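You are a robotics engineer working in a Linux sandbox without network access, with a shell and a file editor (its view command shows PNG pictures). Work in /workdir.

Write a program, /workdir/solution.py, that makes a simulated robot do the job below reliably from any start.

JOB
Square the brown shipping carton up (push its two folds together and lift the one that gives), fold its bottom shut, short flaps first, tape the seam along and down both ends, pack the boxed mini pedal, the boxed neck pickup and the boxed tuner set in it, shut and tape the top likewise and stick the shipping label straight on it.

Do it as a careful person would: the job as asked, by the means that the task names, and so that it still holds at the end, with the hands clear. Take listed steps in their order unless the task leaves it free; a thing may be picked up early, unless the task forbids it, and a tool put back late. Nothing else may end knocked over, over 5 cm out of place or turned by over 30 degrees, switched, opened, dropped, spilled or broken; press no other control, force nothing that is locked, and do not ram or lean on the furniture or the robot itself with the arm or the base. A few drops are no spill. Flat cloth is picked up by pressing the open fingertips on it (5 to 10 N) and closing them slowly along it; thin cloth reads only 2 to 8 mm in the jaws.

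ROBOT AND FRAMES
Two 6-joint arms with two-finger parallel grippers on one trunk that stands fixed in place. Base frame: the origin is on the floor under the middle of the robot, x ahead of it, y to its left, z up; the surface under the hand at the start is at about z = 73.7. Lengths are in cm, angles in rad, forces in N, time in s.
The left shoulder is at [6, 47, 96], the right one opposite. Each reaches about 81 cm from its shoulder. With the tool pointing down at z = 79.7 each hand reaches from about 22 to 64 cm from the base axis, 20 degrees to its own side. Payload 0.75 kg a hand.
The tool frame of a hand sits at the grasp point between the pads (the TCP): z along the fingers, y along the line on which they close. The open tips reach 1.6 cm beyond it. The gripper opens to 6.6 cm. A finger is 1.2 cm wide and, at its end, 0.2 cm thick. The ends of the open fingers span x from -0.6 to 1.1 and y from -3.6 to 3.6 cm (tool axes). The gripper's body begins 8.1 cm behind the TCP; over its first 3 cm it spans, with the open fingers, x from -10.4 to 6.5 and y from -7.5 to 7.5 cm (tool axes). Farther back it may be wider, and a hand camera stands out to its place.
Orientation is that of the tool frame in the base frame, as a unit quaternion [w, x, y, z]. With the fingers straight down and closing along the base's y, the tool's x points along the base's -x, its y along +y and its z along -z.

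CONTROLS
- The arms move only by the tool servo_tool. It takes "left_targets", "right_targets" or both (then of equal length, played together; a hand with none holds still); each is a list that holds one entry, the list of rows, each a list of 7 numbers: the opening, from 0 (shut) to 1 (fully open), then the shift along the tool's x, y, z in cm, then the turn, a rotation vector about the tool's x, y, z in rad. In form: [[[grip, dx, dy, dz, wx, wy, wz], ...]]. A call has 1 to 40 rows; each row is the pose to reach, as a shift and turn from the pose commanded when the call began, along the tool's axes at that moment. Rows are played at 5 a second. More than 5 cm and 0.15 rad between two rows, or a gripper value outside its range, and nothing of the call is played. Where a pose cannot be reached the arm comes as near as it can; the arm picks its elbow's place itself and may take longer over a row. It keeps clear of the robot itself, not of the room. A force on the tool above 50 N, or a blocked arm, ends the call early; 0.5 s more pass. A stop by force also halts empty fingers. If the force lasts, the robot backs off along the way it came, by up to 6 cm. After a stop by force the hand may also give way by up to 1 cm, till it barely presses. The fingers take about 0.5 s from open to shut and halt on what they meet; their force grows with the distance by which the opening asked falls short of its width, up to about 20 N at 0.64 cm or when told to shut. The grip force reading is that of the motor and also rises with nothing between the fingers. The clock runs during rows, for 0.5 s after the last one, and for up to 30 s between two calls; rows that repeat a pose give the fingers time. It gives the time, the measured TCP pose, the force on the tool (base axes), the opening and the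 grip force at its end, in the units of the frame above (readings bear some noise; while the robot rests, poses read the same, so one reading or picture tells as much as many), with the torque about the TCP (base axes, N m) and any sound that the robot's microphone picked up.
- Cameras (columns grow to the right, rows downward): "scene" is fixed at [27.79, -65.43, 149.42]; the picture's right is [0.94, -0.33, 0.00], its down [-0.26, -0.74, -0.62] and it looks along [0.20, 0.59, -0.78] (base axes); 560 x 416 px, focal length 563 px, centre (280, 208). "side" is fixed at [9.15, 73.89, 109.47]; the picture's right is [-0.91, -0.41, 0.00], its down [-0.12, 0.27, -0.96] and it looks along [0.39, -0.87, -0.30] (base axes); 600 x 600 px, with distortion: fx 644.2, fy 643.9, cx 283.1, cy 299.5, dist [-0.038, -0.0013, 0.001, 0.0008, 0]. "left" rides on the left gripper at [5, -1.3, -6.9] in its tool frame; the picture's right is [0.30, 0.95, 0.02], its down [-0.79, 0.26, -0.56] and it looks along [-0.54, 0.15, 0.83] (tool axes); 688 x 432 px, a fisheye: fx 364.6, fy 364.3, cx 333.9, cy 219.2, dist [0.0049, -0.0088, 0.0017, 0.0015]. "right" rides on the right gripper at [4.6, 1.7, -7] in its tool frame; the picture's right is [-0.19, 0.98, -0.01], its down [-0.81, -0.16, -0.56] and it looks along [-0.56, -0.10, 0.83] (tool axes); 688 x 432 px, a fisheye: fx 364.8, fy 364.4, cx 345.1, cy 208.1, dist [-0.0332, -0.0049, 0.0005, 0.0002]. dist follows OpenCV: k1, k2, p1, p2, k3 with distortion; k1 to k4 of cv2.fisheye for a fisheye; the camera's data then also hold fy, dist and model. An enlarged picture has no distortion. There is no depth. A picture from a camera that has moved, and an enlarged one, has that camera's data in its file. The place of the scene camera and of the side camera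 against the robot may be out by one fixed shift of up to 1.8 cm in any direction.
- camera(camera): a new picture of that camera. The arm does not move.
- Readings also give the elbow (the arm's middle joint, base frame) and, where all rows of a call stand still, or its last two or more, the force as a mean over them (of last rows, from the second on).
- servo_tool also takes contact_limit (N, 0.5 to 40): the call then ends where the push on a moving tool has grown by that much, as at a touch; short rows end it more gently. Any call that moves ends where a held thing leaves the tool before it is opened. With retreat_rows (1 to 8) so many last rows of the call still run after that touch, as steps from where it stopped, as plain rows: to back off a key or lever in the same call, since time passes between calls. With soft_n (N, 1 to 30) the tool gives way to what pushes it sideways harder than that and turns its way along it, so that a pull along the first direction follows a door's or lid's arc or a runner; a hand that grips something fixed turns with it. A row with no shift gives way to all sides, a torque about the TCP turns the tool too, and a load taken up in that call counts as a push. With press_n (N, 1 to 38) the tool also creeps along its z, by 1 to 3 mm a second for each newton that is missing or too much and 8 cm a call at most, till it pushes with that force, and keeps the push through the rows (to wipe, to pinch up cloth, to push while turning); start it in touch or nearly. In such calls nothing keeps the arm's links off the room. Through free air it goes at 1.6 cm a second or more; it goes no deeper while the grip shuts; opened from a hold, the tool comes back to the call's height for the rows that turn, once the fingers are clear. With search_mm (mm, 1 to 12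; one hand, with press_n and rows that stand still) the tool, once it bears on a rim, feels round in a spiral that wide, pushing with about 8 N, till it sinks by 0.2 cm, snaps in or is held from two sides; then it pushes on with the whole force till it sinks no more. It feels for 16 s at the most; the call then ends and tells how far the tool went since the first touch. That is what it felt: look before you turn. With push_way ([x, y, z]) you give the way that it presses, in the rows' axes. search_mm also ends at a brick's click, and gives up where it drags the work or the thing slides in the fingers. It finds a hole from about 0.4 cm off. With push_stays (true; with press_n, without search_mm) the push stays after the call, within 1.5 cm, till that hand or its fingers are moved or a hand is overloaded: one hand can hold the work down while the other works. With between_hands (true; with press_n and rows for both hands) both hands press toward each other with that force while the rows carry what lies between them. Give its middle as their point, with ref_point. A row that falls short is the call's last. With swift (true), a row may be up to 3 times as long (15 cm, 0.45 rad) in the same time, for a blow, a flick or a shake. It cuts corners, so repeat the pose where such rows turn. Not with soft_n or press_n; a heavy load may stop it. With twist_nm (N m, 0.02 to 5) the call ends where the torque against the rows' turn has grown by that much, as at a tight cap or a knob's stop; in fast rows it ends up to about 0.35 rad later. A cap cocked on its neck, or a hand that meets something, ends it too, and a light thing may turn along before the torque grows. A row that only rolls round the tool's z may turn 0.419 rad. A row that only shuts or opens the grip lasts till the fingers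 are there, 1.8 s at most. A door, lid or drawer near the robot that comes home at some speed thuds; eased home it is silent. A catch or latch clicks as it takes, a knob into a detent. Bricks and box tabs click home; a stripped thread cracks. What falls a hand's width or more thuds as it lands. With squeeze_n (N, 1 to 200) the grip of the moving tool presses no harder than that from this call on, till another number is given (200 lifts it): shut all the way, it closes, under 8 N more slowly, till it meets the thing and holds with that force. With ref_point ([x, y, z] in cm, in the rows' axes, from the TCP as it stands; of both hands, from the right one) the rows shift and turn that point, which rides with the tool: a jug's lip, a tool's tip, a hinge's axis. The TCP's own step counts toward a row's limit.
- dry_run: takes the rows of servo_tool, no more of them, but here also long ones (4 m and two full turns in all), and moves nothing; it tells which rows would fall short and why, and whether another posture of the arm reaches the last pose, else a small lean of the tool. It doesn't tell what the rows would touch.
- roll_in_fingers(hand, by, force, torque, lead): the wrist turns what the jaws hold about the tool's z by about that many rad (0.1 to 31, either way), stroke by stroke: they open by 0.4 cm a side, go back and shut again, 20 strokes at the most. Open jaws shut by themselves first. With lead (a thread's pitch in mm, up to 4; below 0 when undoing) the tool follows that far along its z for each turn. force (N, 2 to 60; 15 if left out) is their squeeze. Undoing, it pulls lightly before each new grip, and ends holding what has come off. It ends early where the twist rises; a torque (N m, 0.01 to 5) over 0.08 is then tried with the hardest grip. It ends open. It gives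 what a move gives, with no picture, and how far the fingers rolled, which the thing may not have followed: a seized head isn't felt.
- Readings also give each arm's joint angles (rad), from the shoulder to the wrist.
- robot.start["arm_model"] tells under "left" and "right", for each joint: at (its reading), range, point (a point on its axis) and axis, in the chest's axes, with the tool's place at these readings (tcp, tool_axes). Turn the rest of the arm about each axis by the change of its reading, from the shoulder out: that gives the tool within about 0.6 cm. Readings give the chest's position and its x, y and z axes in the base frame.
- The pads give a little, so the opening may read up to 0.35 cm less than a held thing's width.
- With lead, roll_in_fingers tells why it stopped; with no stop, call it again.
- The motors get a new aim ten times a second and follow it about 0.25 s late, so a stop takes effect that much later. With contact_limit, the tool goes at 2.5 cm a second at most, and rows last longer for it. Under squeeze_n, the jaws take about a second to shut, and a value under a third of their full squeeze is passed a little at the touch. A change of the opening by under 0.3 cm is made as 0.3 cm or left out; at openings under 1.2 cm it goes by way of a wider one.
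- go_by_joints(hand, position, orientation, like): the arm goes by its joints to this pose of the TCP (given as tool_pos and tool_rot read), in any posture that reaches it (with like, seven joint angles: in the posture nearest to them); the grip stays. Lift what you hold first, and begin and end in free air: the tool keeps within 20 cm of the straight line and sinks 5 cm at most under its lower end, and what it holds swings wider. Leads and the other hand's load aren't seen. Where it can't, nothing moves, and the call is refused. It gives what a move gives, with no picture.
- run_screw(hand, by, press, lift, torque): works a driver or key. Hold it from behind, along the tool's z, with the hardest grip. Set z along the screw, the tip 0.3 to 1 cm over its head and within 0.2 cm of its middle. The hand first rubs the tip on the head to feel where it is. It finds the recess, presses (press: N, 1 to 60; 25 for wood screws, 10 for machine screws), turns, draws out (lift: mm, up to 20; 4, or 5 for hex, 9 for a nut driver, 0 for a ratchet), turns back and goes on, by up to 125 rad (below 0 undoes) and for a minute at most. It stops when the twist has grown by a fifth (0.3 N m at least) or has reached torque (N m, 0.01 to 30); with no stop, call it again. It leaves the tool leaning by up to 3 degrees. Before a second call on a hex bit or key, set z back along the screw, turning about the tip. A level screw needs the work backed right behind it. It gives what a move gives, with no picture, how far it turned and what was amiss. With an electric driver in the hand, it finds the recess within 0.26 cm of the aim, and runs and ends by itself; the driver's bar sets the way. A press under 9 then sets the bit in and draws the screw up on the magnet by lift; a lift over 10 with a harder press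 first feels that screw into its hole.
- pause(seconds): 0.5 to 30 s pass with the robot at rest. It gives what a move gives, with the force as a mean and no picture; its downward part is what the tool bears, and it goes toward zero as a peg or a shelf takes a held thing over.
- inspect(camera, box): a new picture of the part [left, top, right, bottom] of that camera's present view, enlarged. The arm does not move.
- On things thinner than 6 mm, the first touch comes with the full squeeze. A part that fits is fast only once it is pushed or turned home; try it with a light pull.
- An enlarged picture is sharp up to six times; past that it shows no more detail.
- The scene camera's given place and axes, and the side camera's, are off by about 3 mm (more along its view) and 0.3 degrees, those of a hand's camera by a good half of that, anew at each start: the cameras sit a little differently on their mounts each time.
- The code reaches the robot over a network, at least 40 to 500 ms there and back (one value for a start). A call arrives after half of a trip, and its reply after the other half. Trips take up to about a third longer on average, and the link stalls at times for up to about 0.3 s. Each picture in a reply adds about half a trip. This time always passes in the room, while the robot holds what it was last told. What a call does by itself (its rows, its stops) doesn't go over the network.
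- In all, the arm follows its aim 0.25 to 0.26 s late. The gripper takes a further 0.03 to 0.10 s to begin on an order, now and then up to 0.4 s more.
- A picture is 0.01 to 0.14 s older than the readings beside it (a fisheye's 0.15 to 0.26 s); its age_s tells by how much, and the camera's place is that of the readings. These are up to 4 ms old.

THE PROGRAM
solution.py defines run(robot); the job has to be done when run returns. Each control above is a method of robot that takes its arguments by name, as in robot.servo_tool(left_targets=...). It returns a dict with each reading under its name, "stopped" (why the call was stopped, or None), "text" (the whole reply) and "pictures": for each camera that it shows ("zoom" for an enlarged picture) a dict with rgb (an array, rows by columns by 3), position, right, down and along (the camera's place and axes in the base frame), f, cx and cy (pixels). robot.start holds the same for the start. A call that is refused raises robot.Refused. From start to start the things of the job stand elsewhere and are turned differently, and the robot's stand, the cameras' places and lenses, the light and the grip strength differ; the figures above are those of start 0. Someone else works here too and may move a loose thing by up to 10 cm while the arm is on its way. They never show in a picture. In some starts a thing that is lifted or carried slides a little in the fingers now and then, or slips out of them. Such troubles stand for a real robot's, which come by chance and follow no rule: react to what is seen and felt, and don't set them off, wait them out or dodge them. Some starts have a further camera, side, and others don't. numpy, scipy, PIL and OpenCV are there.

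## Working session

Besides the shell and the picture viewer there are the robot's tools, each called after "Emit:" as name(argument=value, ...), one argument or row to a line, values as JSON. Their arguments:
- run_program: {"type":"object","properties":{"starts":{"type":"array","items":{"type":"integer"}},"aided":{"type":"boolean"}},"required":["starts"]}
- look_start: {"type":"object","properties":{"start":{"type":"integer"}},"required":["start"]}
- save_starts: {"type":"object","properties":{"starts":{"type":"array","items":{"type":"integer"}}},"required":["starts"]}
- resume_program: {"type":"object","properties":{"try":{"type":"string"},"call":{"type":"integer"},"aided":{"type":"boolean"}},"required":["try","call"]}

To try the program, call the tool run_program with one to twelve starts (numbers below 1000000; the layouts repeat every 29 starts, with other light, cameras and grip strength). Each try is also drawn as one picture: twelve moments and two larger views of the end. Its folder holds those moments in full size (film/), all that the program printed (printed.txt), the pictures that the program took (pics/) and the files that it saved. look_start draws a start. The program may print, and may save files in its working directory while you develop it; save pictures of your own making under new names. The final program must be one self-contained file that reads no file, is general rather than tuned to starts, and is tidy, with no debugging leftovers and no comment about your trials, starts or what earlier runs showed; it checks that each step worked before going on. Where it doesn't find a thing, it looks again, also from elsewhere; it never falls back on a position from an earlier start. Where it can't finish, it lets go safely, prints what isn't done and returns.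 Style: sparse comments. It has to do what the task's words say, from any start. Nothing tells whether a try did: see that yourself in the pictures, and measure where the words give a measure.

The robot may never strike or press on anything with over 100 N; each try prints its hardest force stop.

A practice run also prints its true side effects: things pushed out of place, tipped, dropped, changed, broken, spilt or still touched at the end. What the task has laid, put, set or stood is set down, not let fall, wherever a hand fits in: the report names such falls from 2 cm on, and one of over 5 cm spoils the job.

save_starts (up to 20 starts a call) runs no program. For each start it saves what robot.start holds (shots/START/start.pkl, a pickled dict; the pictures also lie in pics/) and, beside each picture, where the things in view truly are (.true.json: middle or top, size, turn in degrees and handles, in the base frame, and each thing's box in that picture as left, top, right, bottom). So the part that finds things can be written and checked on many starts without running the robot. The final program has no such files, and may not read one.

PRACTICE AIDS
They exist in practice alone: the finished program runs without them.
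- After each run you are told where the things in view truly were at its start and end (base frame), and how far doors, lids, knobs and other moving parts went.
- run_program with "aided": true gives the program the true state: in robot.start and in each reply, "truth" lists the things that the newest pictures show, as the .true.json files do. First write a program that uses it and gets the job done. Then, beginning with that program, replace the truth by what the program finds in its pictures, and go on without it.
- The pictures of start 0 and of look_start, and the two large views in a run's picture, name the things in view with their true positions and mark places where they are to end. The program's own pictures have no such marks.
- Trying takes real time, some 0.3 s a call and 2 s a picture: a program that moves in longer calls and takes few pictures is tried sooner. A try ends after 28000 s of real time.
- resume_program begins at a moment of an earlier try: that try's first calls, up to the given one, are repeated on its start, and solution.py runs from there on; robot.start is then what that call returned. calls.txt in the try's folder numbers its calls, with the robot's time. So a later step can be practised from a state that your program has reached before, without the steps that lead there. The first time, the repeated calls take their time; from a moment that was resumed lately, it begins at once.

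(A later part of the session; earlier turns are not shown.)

```bash
cd /workdir && cat dev/hook.py && cat dev/e.py && cat mk.py && cat brief.sh out.sh
```

```text
import pickle, zlib, time, builtins, traceback
np.set_printoptions(precision=2,suppress=True,linewidth=200)
_f=open('out.txt','w')
def print(*a):
    _f.write(' '.join(str(x) for x in a).replace('np.float64','')+'\n'); _f.flush()
T={}; MARKS={}
class Cnt:
    def __init__(s,r,n): s._r=r; s.n=n; s.Refused=r.Refused; s.start=r.start; s.last=r.start; s.heard=''; s.see(r.start)
    def see(s,r):
        for t in r.get('truth',[]): T[t['name'].replace('brown shipping carton ','')]=t
    def __getattr__(s,k):
        f=getattr(s._r,k)
        def g(**kw):
            s.n+=1
            try: r=f(**kw)
            except s.Refused as e: print('  REFUSED',k,str(e)[:200]); raise
            s.see(r)
            if 'clock' in r and 'left_tool_pos' in r:
                s.last=r; s.heard+=' '.join(l for l in r['text'].split('\n') if l.startswith('heard'))
                extra=[l[:170] for l in r['text'].split('\n') if not l.startswith(('left_','right_','clock','chest','left joints','right joints','stops so far','hardest','stopped','heard: rip','heard: snap'))]
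                if extra: print('  !',s.n,extra)
                if r['stopped']: print('  STOP',s.n,r['stopped'][15:85])
            return r
        return g
_between=Arm.between; _clip=[0]
def between(s,a,b,u,swing):
    if u==1:
        d=s.shortfall(b.p,b.R,s.bend)
        if d>.3 and (b.grip!=1.0 or d>5) and _clip[0]!=ROB.n: _clip[0]=ROB.n; print('  CLIP',ROB.n,s.name,round(d,1),s.solve(b.p,b.R,s.bend))
        assert d<7 or b.grip==1.0
    return _between(s,a,b,u,swing)
Arm.between=between
class _P(pickle.Pickler):
    def persistent_id(s,o):
        if o is ROB: return 'ROB'
        if isinstance(o,type) and globals().get(o.__name__) is o and o.__module__==Arm.__module__: return o.__name__
class _U(pickle.Unpickler):
    def persistent_load(s,k): return globals().get(k)
def dumps(o):
    import io; f=io.BytesIO(); _P(f).dump(o); return zlib.compress(f.getvalue(),1)
def loads(b):
    import io; return _U(io.BytesIO(zlib.decompress(b))).load()
def mark(job,tag=''):
    MARKS[ROB.n]=dumps((job,T)); pickle.dump(MARKS,open('cl.pkl','wb')); print('== mark',tag,ROB.n,'t',ROB.last.get('clock'))
def begin(robot):
    global ROB
    ROB=Cnt(robot,RES['n'] if RES else 0)
    if RES:
        job,t=loads(bytes.fromhex(RES['s'])); T.update({**t,**T}); return job
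def ctruth(tag=''):
    c=T.get('brown shipping carton',{})
    print(tag,'carton',c.get('centre'),c.get('yaw'),c.get('tilt'),' '.join(''.join(w[0] for w in n.split())+'=%g'%round(t['now']) for n,t in sorted(T.items()) if abs(t.get('now',0))>1.9 and n not in('back wall','right wall')))
def ef(b): return ' '.join(f"{a.name[0]} lag={a.lag.round(1)} F={a.force.round()}" for a in b.arms)
def t_table(): return T['brown shipping carton']['foot_top_z'][0] if 'boxed mini pedal' not in T else T['boxed mini pedal']['foot_top_z'][0]
def t_flat(z):
    c=T['brown shipping carton']; return Frame(vec(*c['centre'][:2],z),Rz(rad(c['yaw']+90)))
def t_stand(z):
    f,k,l,r=[vec(*T[n]['centre']) for n in('brown shipping carton','back wall','left wall','right wall')]
    return Frame(vec(*((f+k)/2)[:2],z),Rz(np.arctan2(*(r-l)[1::-1])))
def t_gun(ref):
    g=T['red tape gun']; c=vec(*g['centre']); u=unit(vec(-9.35,-1.8,0)); w=unit(vec(*g['handles'][0])-c)
    R=rot(np.arange(0,6.283,.003)[:,None]*w)@rot(unit(np.cross(u,w)+1e-9)*np.arccos(np.clip(u@w,-1,1)))
    e=(np.degrees(np.arccos(np.clip(R[:,2,2],-1,1)))-g['tilt'])**2+wrap(np.degrees(np.arctan2(R[:,1,0],R[:,0,0]))-g['yaw'],360)**2*(1-R[:,2,0]**2)+.002*np.degrees(norm(rotvec(R.transpose(0,2,1)@ref)))**2
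    return Frame(c,R[e.argmin()])
DATA=[]
def record(j,kind,views):
    views=[copy(v) for v in views]
    for v in views: v.maps={}
    pickle.dump(dumps(dict(kind=kind,views=views,arms=j.arms,prior={k:getattr(j,k,None) for k in('carton','boxes','gun','held_gun','label','posture','flaps')},T=T,table=j.table,n=ROB.n)),open('d_%03d_%s.pkl'%(ROB.n,kind),'wb'))
def t_box(n,z):
    t=T['boxed '+n]; return Frame(vec(*t['centre']),Rz(rad(t['yaw'])))
def btruth(j):
    c=t_stand(j.table); c=j.spot(c.p,wrap(c.yaw+PI/2,PI)-PI/2)
    print(*[(n[:4],c.local(t_box(n,0).p).round(1).tolist(),round(np.degrees(wrap(t_box(n,0).yaw-c.yaw,PI/2))),T['boxed '+n]['tilt']) for n in BOXES])
ZS=[]
def zoom(j,cam,p,r):
    v=j.look(cam); c=v.project(p); s=r/norm(p-v.p)*v.focal[0]; h,w=v.rgb.shape[:2]
    z=j.look(cam,[int(max(0,c[0]-s*1.4)),int(max(0,c[1]-s)),int(min(w,c[0]+s*1.4)),int(min(h,c[1]+s))]).rgb
    ZS.append(cv2.resize(z if cam=='scene' else z[::-1,::-1],(392,280),interpolation=cv2.INTER_AREA)); L=ZS+[0*ZS[0]]*(-len(ZS)%4)
    cv2.imwrite('z.png',np.vstack([np.hstack(L[i:i+4]) for i in range(0,len(L),4)])[...,::-1])
def trace(j):
    f=Body.play
    def play(s,*a,**k):
        r=f(s,*a,**k); c=T['brown shipping carton']
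        if TR[0]: print(ROB.n,c['centre'],c['yaw'],c['tilt'],' '.join(''.join(w[0] for w in n.split())+'=%g'%round(t['now']) for n,t in sorted(T.items()) if abs(t.get('now',0))>4 and n not in('back wall','right wall')),*[a.lag.round(1) for a in s.arms])
        return r
    Body.play=play
TR=[1]

def t_label(): t=T['shipping label']; return Frame(vec(*t['centre']),Rz(rad(t['yaw']+90)))
LAST=[]; SUP=[]
def after(cls,name):
    def deco(g):
        f=getattr(cls,name)
        def w(s,*a,**k):
            r=f(s,*a,**k)
            try: g(s,r,*a)
            except KeyError: pass
            return r
        w.__name__=name; setattr(cls,name,w)
    return deco
def spy(name):
    f=globals()[name]
    def w(*a,**k):
        r=f(*a,**k); SUP.append(round(float(getattr(r,'support',r)),2)); return r
    globals()[name]=w
for _k in('track','find','find_carton','find_held','calibrate'): spy(_k)
def sup(n=2): r=sorted(SUP)[::-1][:n]; SUP.clear(); return r
def err(f,t,per=PI): return '%s %.1f'%((f.p-t.p).round(1),np.degrees(wrap(f.yaw-t.yaw,per)))
@after(Body,'look')
def _(s,r,*a):
    LAST.append(r); del LAST[:-18]; v=copy(r); v.maps={}; v.rgb=cv2.imencode('.jpg',r.rgb,[1,97])[1]; r.n=v.n=ROB.n
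    pickle.dump((ROB.n,dumps((v,T))),open('views.pkl','ab'))
@after(Bench,'take_stock')
def _(j,r,V):
    record(j,'survey',V); print('stock',r,SUP[0],SUP[-1]); sup()
    if r: print('  edge',j.edge.p.round(),round(j.edge.yaw,2)); print('  table',round(j.table-t_table(),2),err(j.carton,t_flat(j.table)),*[err(j.boxes[n],t_box(n,0)) for n in BOXES])
@after(Bench,'see_box')
def _(j,r,n): print(' see',ROB.n,n,sup(),j.boxes[n].p.round(),round(j.boxes[n].yaw,1),T and err(j.boxes[n],t_box(n,0)))
@after(Bench,'see_gun')
def _(j,r): print(' see gun',ROB.n,sup(),T and err(j.gun,t_gun(np.eye(3))))
@after(Bench,'see_label')
def _(j,r): print(' see label',ROB.n,sup(),T and err(j.label,t_label()))
@after(Bench,'see_flat')
def _(j,r): print(' see flat',ROB.n,sup(),r.p.round(),T and err(r,t_flat(j.table)))
@after(Bench,'confirm')
def _(j,r,w,a,h,s,f): print(' confirm',sup(),err(r,f))
@after(Bench,'see_held')
def _(j,r,w,a,V,s,h,p):
    print(' held',sup(),(r.p-h.p).round(1),rotvec(r.R@h.R.T))
    if 'label' in w: record(j,'heldlabel',V)
    if 'gun' in w: record(j,'heldgun',V); print('   roller err',T and t_gun(a.now.R@r.R).local(a.now.frame.then(r).world(ROLLER))-ROLLER,'piv %.2f pad %.1f'%(np.arctan2(r.R[2,0],-r.R[2,2]),r.local(PAD)[2]))
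@after(Bench,'see_carton')
def _(j,V,*a):
    k={LYING:'lying',INVERTED:'inv',ON_END:'end',UPRIGHT:'up'}[j.posture]; e=' bottom flap' if k=='inv' else ' top flap'
    if len(a)==1 and a[0][1] is SHUT: record(j,'shut',V)
    print(' see',k,ROB.n,sup(),j.carton.p[:2].round(1),round(j.carton.yaw,2),np.round(j.flaps),round(np.degrees(j.skew),1),T and ([round(T[q+e]['now']) for q in('left','back','right','front')],err(j.carton,(t_flat if k=='lying' else t_stand)(j.table))))
@after(Job,'taped')
def _(j,r): print(' taped',r,sup(),TP); TP.clear(); record(j,'ends',LAST[-2:])
@after(Job,'pack')
def _(j,r): btruth(j)
_wd=Job.withdraw
def withdraw(j): record(j,'fail',LAST[-4:]); print('   at',ROB.n,sup(3),ef(j.body),[a.gap for a in j.arms]); FAILS.append(1); assert len(FAILS)<=MAXFAIL; _wd(j)
Job.withdraw=withdraw; FAILS=[]; MAXFAIL=5
TP=[]; PEEK=[0]
def tape_report(j,top,s):
    h=ROB.heard; ROB.heard=''; n=j.right.now; t=''
    if PEEK[0] and T and s[2] not in(.85,.65) and (s[0]>0 or s[0]<-10): j.look(j.right); t='/%.1f'%top.local(t_gun(n.R@j.held_gun.R).world(ROLLER))[1]
    TP.append('%.1f'%top.local(n.frame.world(j.right.contact))[1]+t+'r'*('rip' in h)+'S'*('snap' in h))
@after(Job,'cut_tape')
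def _(j,r): print(' tape',*TP); TP.clear()
_leg=tape_leg
def tape_leg(v,e): r=_leg(v,e); TP.append(round(r,1)); return r
def go(robot,last=99):
  try:
    j=begin(robot) or Job(ROB); k0=getattr(j,'k',0)
    for k,(name,f) in list(enumerate(j.steps()))[k0:last+1]: f(); j.k=k+1; mark(j,name)
    if last>9:
        print(' labelled',sup()); j.rest()
        if T: c=t_stand(j.table); c=j.spot(c.p,wrap(c.yaw,PI)); l=t_label(); print('label',c.local(l.p),round(np.degrees(l.yaw-c.yaw),1))
  except Exception: print(traceback.format_exc()[-420:]); record(j,'fail',LAST[-4:])

@after(Job,'crease')
def _(j,r,*a): print(' crease',len(r)==2,[round(norm(a.push),1) for a in j.arms])
def tape_detail(j,top,s):
    h=ROB.heard; ROB.heard=''; a=j.right; n=a.now; j.look(a); g=t_gun(n.R@j.held_gun.R); c=t_stand(t_table()+j.rim+BOARD); c=Frame(c.p,Rz(top.yaw+wrap(c.yaw-top.yaw,PI)))
    R=c.R.T@g.R@(Rz(-PI/2)@Ry(PI/2)).T; ax=R[:,1]; sl=j.held_gun.relative(n.frame.relative(g)); e=' bottom flap' if j.posture==INVERTED else ' top flap'
    print(ROB.n,('%.1f %.1f %.2f'%s[:3]),*np.round(s[3] if len(s)>3 else ()).astype(int),'|',*top.local(n.frame.world(a.contact)).round(1),'|',*c.local(g.world(ROLLER)).round(1),'lean %.2f ax %d %d'%(np.arctan2(R[2,0],R[0,0]),*np.degrees(ax[[0,2]]).round()),'piv',*np.degrees(rotvec(sl.R)).round().astype(int),'c',*top.local(c.p)[:2].round(1),'r'*h.count('rip')+'S'*('snap' in h))
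def taper(j):
    arm,top,r=j.right,j.spot(j.carton.p,j.carton.yaw,j.rim+BOARD),ROLLER_RADIUS
    def roll(*steps,speed=4.0):
        j.move({arm:[j.rolling(top,*s) for s in steps]},speed); tape_detail(j,top,steps[-1])
    def press(x,y,az,tilt,grip,f=11):
        R=top.R@pointing(az,tilt); j.travel({j.left:tip_at(top.at(x,y,7),R,grip)})
        j.move({j.left:[tip_at(top.at(x,y,1.0),R,grip,-4*UP),tip_at(top.at(x,y,.8*np.sin(tilt)),R,grip,-f*UP)]},5.0)
    return arm,top,r,roll,press

@after(Job,'roll')
def _(j,r,*s): tape_report(j,j.top,s[-1])
@after(Bench,'track_shut_carton')
def _(j,r,V): print(' track',sup(1),T and j.carton.local(t_stand(j.table).p)[:2].round(1))

_play=Body.play; WATCH=[]
def play(s,*a,**k):
    r=_play(s,*a,**k)
    if WATCH and T: WATCH[-1]()
    return r
Body.play=play
def watch(name):
    def deco(g):
        f=getattr(Job,name)
        def w(j,*a,**k):
            WATCH.append(lambda:print(' w',name,ROB.n,*g(j,*a)))
            try: return f(j,*a,**k)
            finally: WATCH.pop()
        w.__name__=name; setattr(Job,name,w)
    return deco
@after(Bench,'carton_unmoved')
def _(j,r,a): print(' see unmoved',r,round(j.lookouts[a][1],2),round(j.carton_support(LAST[-1]),2))

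@after(Job,'see_packed')
def _(j,r,n,p): print(' see centre',n,sup(),j.carton.local(j.boxes[n].p).round(1),T and j.carton.local(t_box(n,0).p).round(1))
@after(Job,'grip_gun')
def _(j,r): print(' grip',ROB.n,'rise %.2f'%(j.gun.p[2]-j.table-3.05),'pad',j.gun.local(j.right.now.frame.world(PAD)).round(2),j.right.gap)
tape_report=tape_detail
def run(robot):
    j=begin(robot)
    try:
        j.take_gun(); mark(j,'gun'); j.tape_far_end(); j.mount_top(); j.tape_seam()
    except Exception: print(traceback.format_exc()[-120:])
import sys,pickle,glob,os
res=None; open('solution.py','w').write('def run(robot): pass')
src=''.join(open(f).read() for f in sorted(glob.glob('src/*.py')))
if sys.argv[1:]==['final']: open('solution.py','w').write(src.rstrip()+'\n'); sys.exit()
if len(sys.argv)>2 and 's' in sys.argv[1] and '_' not in sys.argv[1]: sys.argv[1]=sys.argv[1].replace('s','_start')
if len(sys.argv)>2:
    a=sys.argv[1]; d=glob.glob('runs/%03d_*'%int(a) if a.isdigit() else 'runs/'+a)[0]; n=int(sys.argv[2])
    cl=pickle.load(open(d+'/cl.pkl','rb')); res={'n':n,'s':cl[n].hex()}
open('solution.py','w').write('RES=%r\n'%res+src+open('dev/hook.py').read()+open('dev/e.py').read())
#!/bin/bash
N=${1:-$(basename $(ls -d runs/* | tail -1) | cut -d_ -f1)}
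for d in runs/${N}_*; do echo "# $d $(grep '== mark' $d/out.txt | awk '{printf "%s ",$(NF-2)}')"; grep -vE '^(== mark| see| confirm| held|   roller|  edge|  table|stock True| crease True| tape$| tape | w | track|[0-9]+ )' $d/out.txt | cut -c1-150 | head -${2:-22}; done
#!/bin/bash
D=$(ls -d runs/* | tail -1); N=$(basename $D | cut -d_ -f1)
for d in runs/${N}_*; do echo "# $d"; cut -c1-${2:-170} $d/out.txt | head -${1:-45}; done
```

```bash
cd /workdir && cat src/a_math.py src/b_robot.py
```

```text
"""Erects, tapes, packs, seals and labels a shipping carton. Lengths in cm, angles in rad, forces in N."""
from collections import namedtuple
from copy import copy
from itertools import product

import cv2
import numpy as np
from scipy.ndimage import map_coordinates
from scipy.optimize import least_squares, minimize
from scipy.spatial.transform import Rotation

PI = np.pi
rad = np.radians


def vec(*values):
    return np.array(values, float)


def norm(v):
    return np.linalg.norm(v, axis=-1)


def unit(v):
    return v / (norm(v)[..., None] + 1e-12)


def wrap(angle, period=2 * PI):
    return (angle + period / 2) % period - period / 2


def rot(w):
    return Rotation.from_rotvec(w).as_matrix()


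def rotvec(R):
    return Rotation.from_matrix(R).as_rotvec()


def Rx(a):
    c, s = np.cos(a), np.sin(a)
    return np.array([[1, 0, 0], [0, c, -s], [0, s, c]])


def Ry(a):
    c, s = np.cos(a), np.sin(a)
    return np.array([[c, 0, s], [0, 1, 0], [-s, 0, c]])


def Rz(a):
    c, s = np.cos(a), np.sin(a)
    return np.array([[c, -s, 0], [s, c, 0], [0, 0, 1]])


X, Y, UP = np.eye(3)
DOWN = np.diag([-1.0, 1.0, -1.0])
TIP, PAD = vec(0, 0, 1.6), vec(0.25, 0, 1.6)
NO_PUSH = np.zeros(3)


class Failed(Exception):
    """A step could not be done."""


class Frame(namedtuple("Frame", "p R")):
    def at(self, *local):
        return self.p + self.R @ vec(*local)

    def world(self, points):
        return self.p + points @ self.R.T

    def local(self, points):
        return (points - self.p) @ self.R

    def then(self, other):
        return Frame(self.world(other.p), self.R @ other.R)

    def relative(self, other):
        return Frame(self.local(other.p), self.R.T @ other.R)

    @property
    def yaw(self):
        return np.arctan2(self.R[1, 0], self.R[0, 0])


def pointing(azimuth, tilt, roll=0.0):
    """A tool that points down, raised by tilt toward the azimuth and rolled about its fingers."""
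    return Rz(azimuth) @ Ry(-tilt) @ DOWN @ Rz(roll)


# ---------------------------------------------------------------- arms

class Goal(namedtuple("Goal", "p R grip push", defaults=(None,) * 4)):
    """A tool pose, an opening and a force to exert; what is left out stays as it is."""

    @property
    def frame(self):
        return Frame(self.p, self.R)

    def shifted(self, by):
        return self._replace(p=self.p + by)

    def above(self, height):
        return self._replace(p=vec(*self.p[:2], max(self.p[2], height)), push=NO_PUSH)


def tip_at(p, R, grip=None, push=NO_PUSH, tip=TIP):
    return Goal(p - R @ tip, R, grip, push)


def gaze(target, azimuth, tilt, distance):
    """A goal from which the hand's camera sees the target past the open fingers."""
    R = pointing(azimuth, tilt - 0.35)
    return Goal(target - R @ (vec(4.8, 0, -7) + distance * Ry(-0.35) @ UP), R, 1.0, NO_PUSH)


class Arm:
    """Kinematics of one arm, with its calibration and a model of its soft joints."""

    LOW = vec(-3.054, -1.815, 0.035, -3.054, -1.832, -3.054) + 0.02
    HIGH = vec(3.054, 1.221, 3.106, 3.054, 2.199, 3.054) - 0.02
    UPPER, FORE, HAND = vec(5.955, 0, 30), 30.0, 20.0
    FLANGE = Ry(PI / 2)
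    FRICTION = vec(1.7, 11.0, 7.5, 4.0, 4.0, 3.0) * 1e-3
    COMPLIANCE = vec(16.0, 4.2, 3.8, 8.5, 6.0, 80.0) * 1e-5
    SAG = np.array([[0, 0, 0], [49.7, 33.2, -2.5], [0, 29.6, 14.7], [0, 0, 33], [0, 0, 16], [0, 0, 0]]) * 1e-5

    def __init__(self, name):
        self.name = name
        self.side = 1 if name == "left" else -1
        self.shoulder = vec(6, 47 * self.side, 96)
        self.offset, self.shift, self.mount = np.zeros(6), np.zeros(3), np.zeros(6)
        self.way, self.bias = np.zeros(6), np.zeros(6)
        self.grip, self.push, self.white = 1.0, NO_PUSH, None
        self.unload()

    def unload(self):
        self.weight, self.balance, self.contact, self.load, self.origin = 0.0, np.zeros(3), TIP, np.zeros((0, 3)), None

    def links(self, q):
        """Joint axes, a point on each axis, and the tool pose of the uncalibrated arm."""
        upper = Rz(q[0]) @ Ry(q[1])
        fore = upper @ Ry(q[2] - PI / 2)
        rolled = fore @ Rx(q[3])
        hand = rolled @ Ry(q[4])
        elbow = self.shoulder + upper @ self.UPPER
        wrist = elbow + self.FORE * fore[:, 0]
        axes = np.array([UP, upper[:, 1], upper[:, 1], fore[:, 0], rolled[:, 1], hand[:, 0]])
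        points = np.array([self.shoulder, self.shoulder, elbow, wrist, wrist, wrist])
        return axes, points, wrist + self.HAND * hand[:, 0], hand @ Rx(q[5]) @ self.FLANGE

    def pose(self, q):
        p, R = self.links(q)[2:]
        return p + self.shift, R

    def solve(self, p, R, bend=1):
        """Joint angles for a true tool pose; bend is the sign of the wrist's pitch joint."""
        w = p - self.shift - self.HAND * R[:, 2] - self.shoulder
        upper, crank = norm(self.UPPER), np.arctan2(self.UPPER[0], self.UPPER[2])
        d = min(norm(w), upper + self.FORE - 0.1)
        q1 = np.arctan2(w[1], w[0])
        q2 = np.arctan2(norm(w[:2]), w[2]) - crank - np.arccos((upper**2 + d**2 - self.FORE**2) / (2 * upper * d))
        q3 = PI + crank - np.arccos((upper**2 + self.FORE**2 - d**2) / (2 * upper * self.FORE))
        W = (Rz(q1) @ Ry(q2 + q3 - PI / 2)).T @ R @ self.FLANGE.T
        return vec(q1, q2, q3, np.arctan2(bend * W[1, 0], -bend * W[2, 0]),
                   bend * np.arccos(np.clip(W[0, 0], -1, 1)), np.arctan2(bend * W[0, 1], bend * W[0, 2]))

    def limited(self, q):
        return np.clip(q, self.LOW + self.offset, self.HIGH + self.offset)

    def shortfall(self, p, R, bend=1):
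        got_p, got_R = self.pose(self.limited(self.solve(p, R, bend)))
        return norm(got_p - p) + self.HAND * norm(rotvec(got_R.T @ R))

    def ease(self, goal, rise=0.0):
        """How far the joints stay from their ends and from a straight wrist, at a goal and above it."""
        places = goal.p + np.linspace(0, rise, 4)[:, None] * UP
        q = np.array([self.solve(p, goal.R) for p in places])
        slack = (59.5 - norm(places - self.HAND * goal.R[:, 2] - self.shoulder)) / 10
        return min((q - self.LOW).min(), (self.HIGH - q).min(), q[:, 4].min() - 0.1, slack.min())

    def bearing(self, p):
        return np.arctan2(*(p - self.shoulder)[1::-1])

    def upright(self, p):
        """The most upright tool whose tips reach a point with ease."""
        tools = [pointing(self.bearing(p), tilt) for tilt in np.arange(0, 1.3, 0.02)]
        return next((R for R in tools if norm(p - 21.6 * R[:, 2] - self.shoulder) < 57), tools[-1])

    def read(self, reply):
        mirror = vec(-self.side, 1, 1, -self.side, 1, -self.side)
        self.reading = np.delete(reply[self.name + "_joint angles"], 2) * mirror
        self.force = vec(*reply[self.name + "_contact_force"])
        self.gap = reply[self.name + "_finger_gap"]

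    def adopt(self):
        """Takes the place where the arm stands as its aim, as the controller does after a stop."""
        self.sent = self.links(self.reading)[2:]
        self.q = self.reading + self.offset
        self.way, self.push = np.zeros(6), np.zeros(3)

    def command(self, q, push):
        """The pose to send so that the joints, despite sag and friction, come to q and push as asked."""
        self.way = np.clip(self.way + (q - self.q) / 0.002, -1, 1)
        self.q, self.push = q, push
        axes, points, p, R = self.links(q)
        levers = np.diff([points[1], points[2], points[3], p], axis=0)
        sag = (self.SAG * (axes @ np.cross(levers, UP).T)).sum(1)
        torque = (np.cross(axes, p + R @ self.contact - points) @ push
                  + np.cross(axes, p + R @ self.balance - points) @ UP * self.weight)
        aim = q - self.offset + self.bias + sag + self.FRICTION * self.way + self.COMPLIANCE * torque
        return self.links(np.clip(aim, self.LOW, self.HIGH))[2:]

    @property
    def bend(self):
        return 1 if self.q[4] >= 0 else -1

    @property
    def aim(self):
        return Goal(*self.pose(self.q), self.grip, self.push)

    @property
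    def now(self):
        return Goal(*self.pose(self.reading + self.offset))

    @property
    def tip(self):
        return self.now.p + self.now.R @ TIP

    @property
    def lag(self):
        return self.aim.p - self.now.p

    def between(self, a, b, u, swing):
        """Joint angles a fraction u of the way from goal a to goal b."""
        if swing:
            qa, qb = self.solve(a.p, a.R, self.bend), self.solve(b.p, b.R, self.bend)
            R = self.pose(qa + u * (qb - qa))[1]
        else:
            R = a.R @ rot(u * rotvec(a.R.T @ b.R))
        return self.limited(self.solve(a.p + u * (b.p - a.p), R, self.bend))

    def stride(self, qs):
        """The largest step of a joint path, as a share of what one row may do."""
        poses = [self.pose(q) for q in qs]
        turns = [norm(rotvec(a[1].T @ b[1])) for a, b in zip(poses, poses[1:])]
        return max(max(turns) / 0.125, np.abs(np.diff(qs, axis=0)).max() / 0.2)


class Body:
    """Moves both arms in the calibrated frame and takes pictures."""

    def __init__(self, robot):
        self.robot = robot
        self.left, self.right = self.arms = Arm("left"), Arm("right")
        self.scene_error = np.zeros(6)
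        self.heard = ""
        self.note(robot.start)
        for arm in self.arms:
            arm.adopt()

    def note(self, reply):
        for arm in self.arms:
            arm.read(reply)
        self.heard += " ".join(line for line in reply.get("text", "").split("\n") if line.startswith("heard"))
        return not reply.get("stopped") and "out of reach" not in reply.get("text", "")

    def jump(self, arm, q):
        """Goes by the joints, through free air; this also puts the record of the arm's aim right."""
        before = arm.q
        p, R = arm.command(q, np.zeros(3))
        x, y, z, w = Rotation.from_matrix(R).as_quat()
        like = np.insert((q - arm.offset) * vec(-arm.side, 1, 1, -arm.side, 1, -arm.side), 2, 0)
        try:
            done = self.note(self.robot.go_by_joints(hand=arm.name, position=p.tolist(),
                                                     orientation=vec(w, x, y, z).tolist(), like=like.tolist()))
        except self.robot.Refused:
            arm.q = before
            return False
        arm.sent = p, R
        if not done:
            arm.adopt()
        return done

    def sweep(self, arm, q):
        """Turns the joints evenly to q, which can take the wrist through its straight position."""
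        steps = 2 + int(np.abs(q - arm.q).max() / 0.07)
        self.play({arm: [(step, arm.grip, NO_PUSH) for step in np.linspace(arm.q, q, steps)]})
        if np.abs(arm.reading + arm.offset - q).max() > 0.4 and not self.jump(arm, q):
            arm.adopt()
            raise Failed(f"the {arm.name} wrist would not turn")

    def play(self, paths, hold=0, **options):
        """Plays equally long lists of (joint angles, grip, push), one for each moving arm."""
        rows = {arm: [(*arm.sent, arm.grip)] for arm in paths}
        for steps in zip(*paths.values()):
            ends = {arm: (rows[arm][-1], arm.command(q, push), grip) for arm, (q, grip, push) in zip(paths, steps)}
            parts = 1 + int(max(max(norm(b[0] - a[0]) / 4.9, norm(rotvec(a[1].T @ b[1])) / 0.148)
                                for a, b, _ in ends.values()))
            for arm, (a, b, grip) in ends.items():
                rows[arm] += [(a[0] + u * (b[0] - a[0]), a[1] @ rot(u * rotvec(a[1].T @ b[1])), grip)
                              for u in np.arange(1, parts + 1) / parts]
        rows = {arm: r[1:] + r[-1:] * hold for arm, r in rows.items()}
        for first in range(0, max(map(len, rows.values())), 40):
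            targets = {}
            for arm, r in rows.items():
                p0, R0 = arm.sent
                chunk = r[first:first + 40]
                targets[arm.name + "_targets"] = [[np.r_[grip, (p - p0) @ R0, rotvec(R0.T @ R)].tolist()
                                                   for p, R, grip in chunk]]
                arm.sent, arm.grip = chunk[-1][:2], chunk[-1][2]
            reply = self.robot.servo_tool(**targets, **options)
            if not self.note(reply):
                self.recover(rows)
                if "left the tool" in (reply["stopped"] or ""):
                    for arm in self.arms:
                        arm.unload()
                    raise Failed("a thing slipped out of the fingers")
                return False
        return True

    def recover(self, stopped):
        """A stop makes the controller drop both arms' aims; an arm that was only pressing presses on."""
        pressing = {arm: [(arm.q, arm.grip, arm.push)] for arm in self.arms if arm not in stopped and arm.push.any()}
        for arm in self.arms:
            arm.adopt()
            self.jump(arm, arm.q)
        if pressing:
            self.play(pressing)

    def move(self, routes, speed=15.0, swing=False, hold=0, **options):
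        """Leads each arm through its goals in straight lines. With swing, the wrist turns by its joints."""
        routes = {arm: [r] if isinstance(r, Goal) else r for arm, r in routes.items()}
        here = {arm: arm.aim for arm in routes}
        paths = {arm: [] for arm in routes}
        for k in range(max(map(len, routes.values()))):
            there = {arm: Goal(*(old if new is None else new for old, new in zip(here[arm], r[min(k, len(r) - 1)])))
                     for arm, r in routes.items()}
            n = 1 + int(max(max(norm(there[a].p - here[a].p) * 5 / speed, norm(there[a].push - here[a].push) / 3)
                            for a in routes) - 1e-6)
            for _ in range(3):
                us = np.linspace(0, 1, n + 1)
                qs = {a: [a.between(here[a], there[a], u, swing) for u in us] for a in routes}
                excess = max(a.stride(qs[a]) for a in routes)
                if excess <= 1:
                    break
                n = min(int(n * excess) + 1, 80)
            for a in routes:
                paths[a] += [(q, there[a].grip, here[a].push + u * (there[a].push - here[a].push))
                             for q, u in zip(qs[a][1:], us[1:])]
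            here = there
        return self.play(paths, hold, **options)

    def look(self, camera, box=None):
        """A calibrated picture from the scene camera or from an arm's camera."""
        name = getattr(camera, "name", camera)
        reply = self.robot.camera(camera=name) if box is None else self.robot.inspect(camera=name, box=box)
        view = View(reply["pictures"][name if box is None else "zoom"], None if camera == "scene" else camera)
        view.place(self.scene_error)
        return view
```

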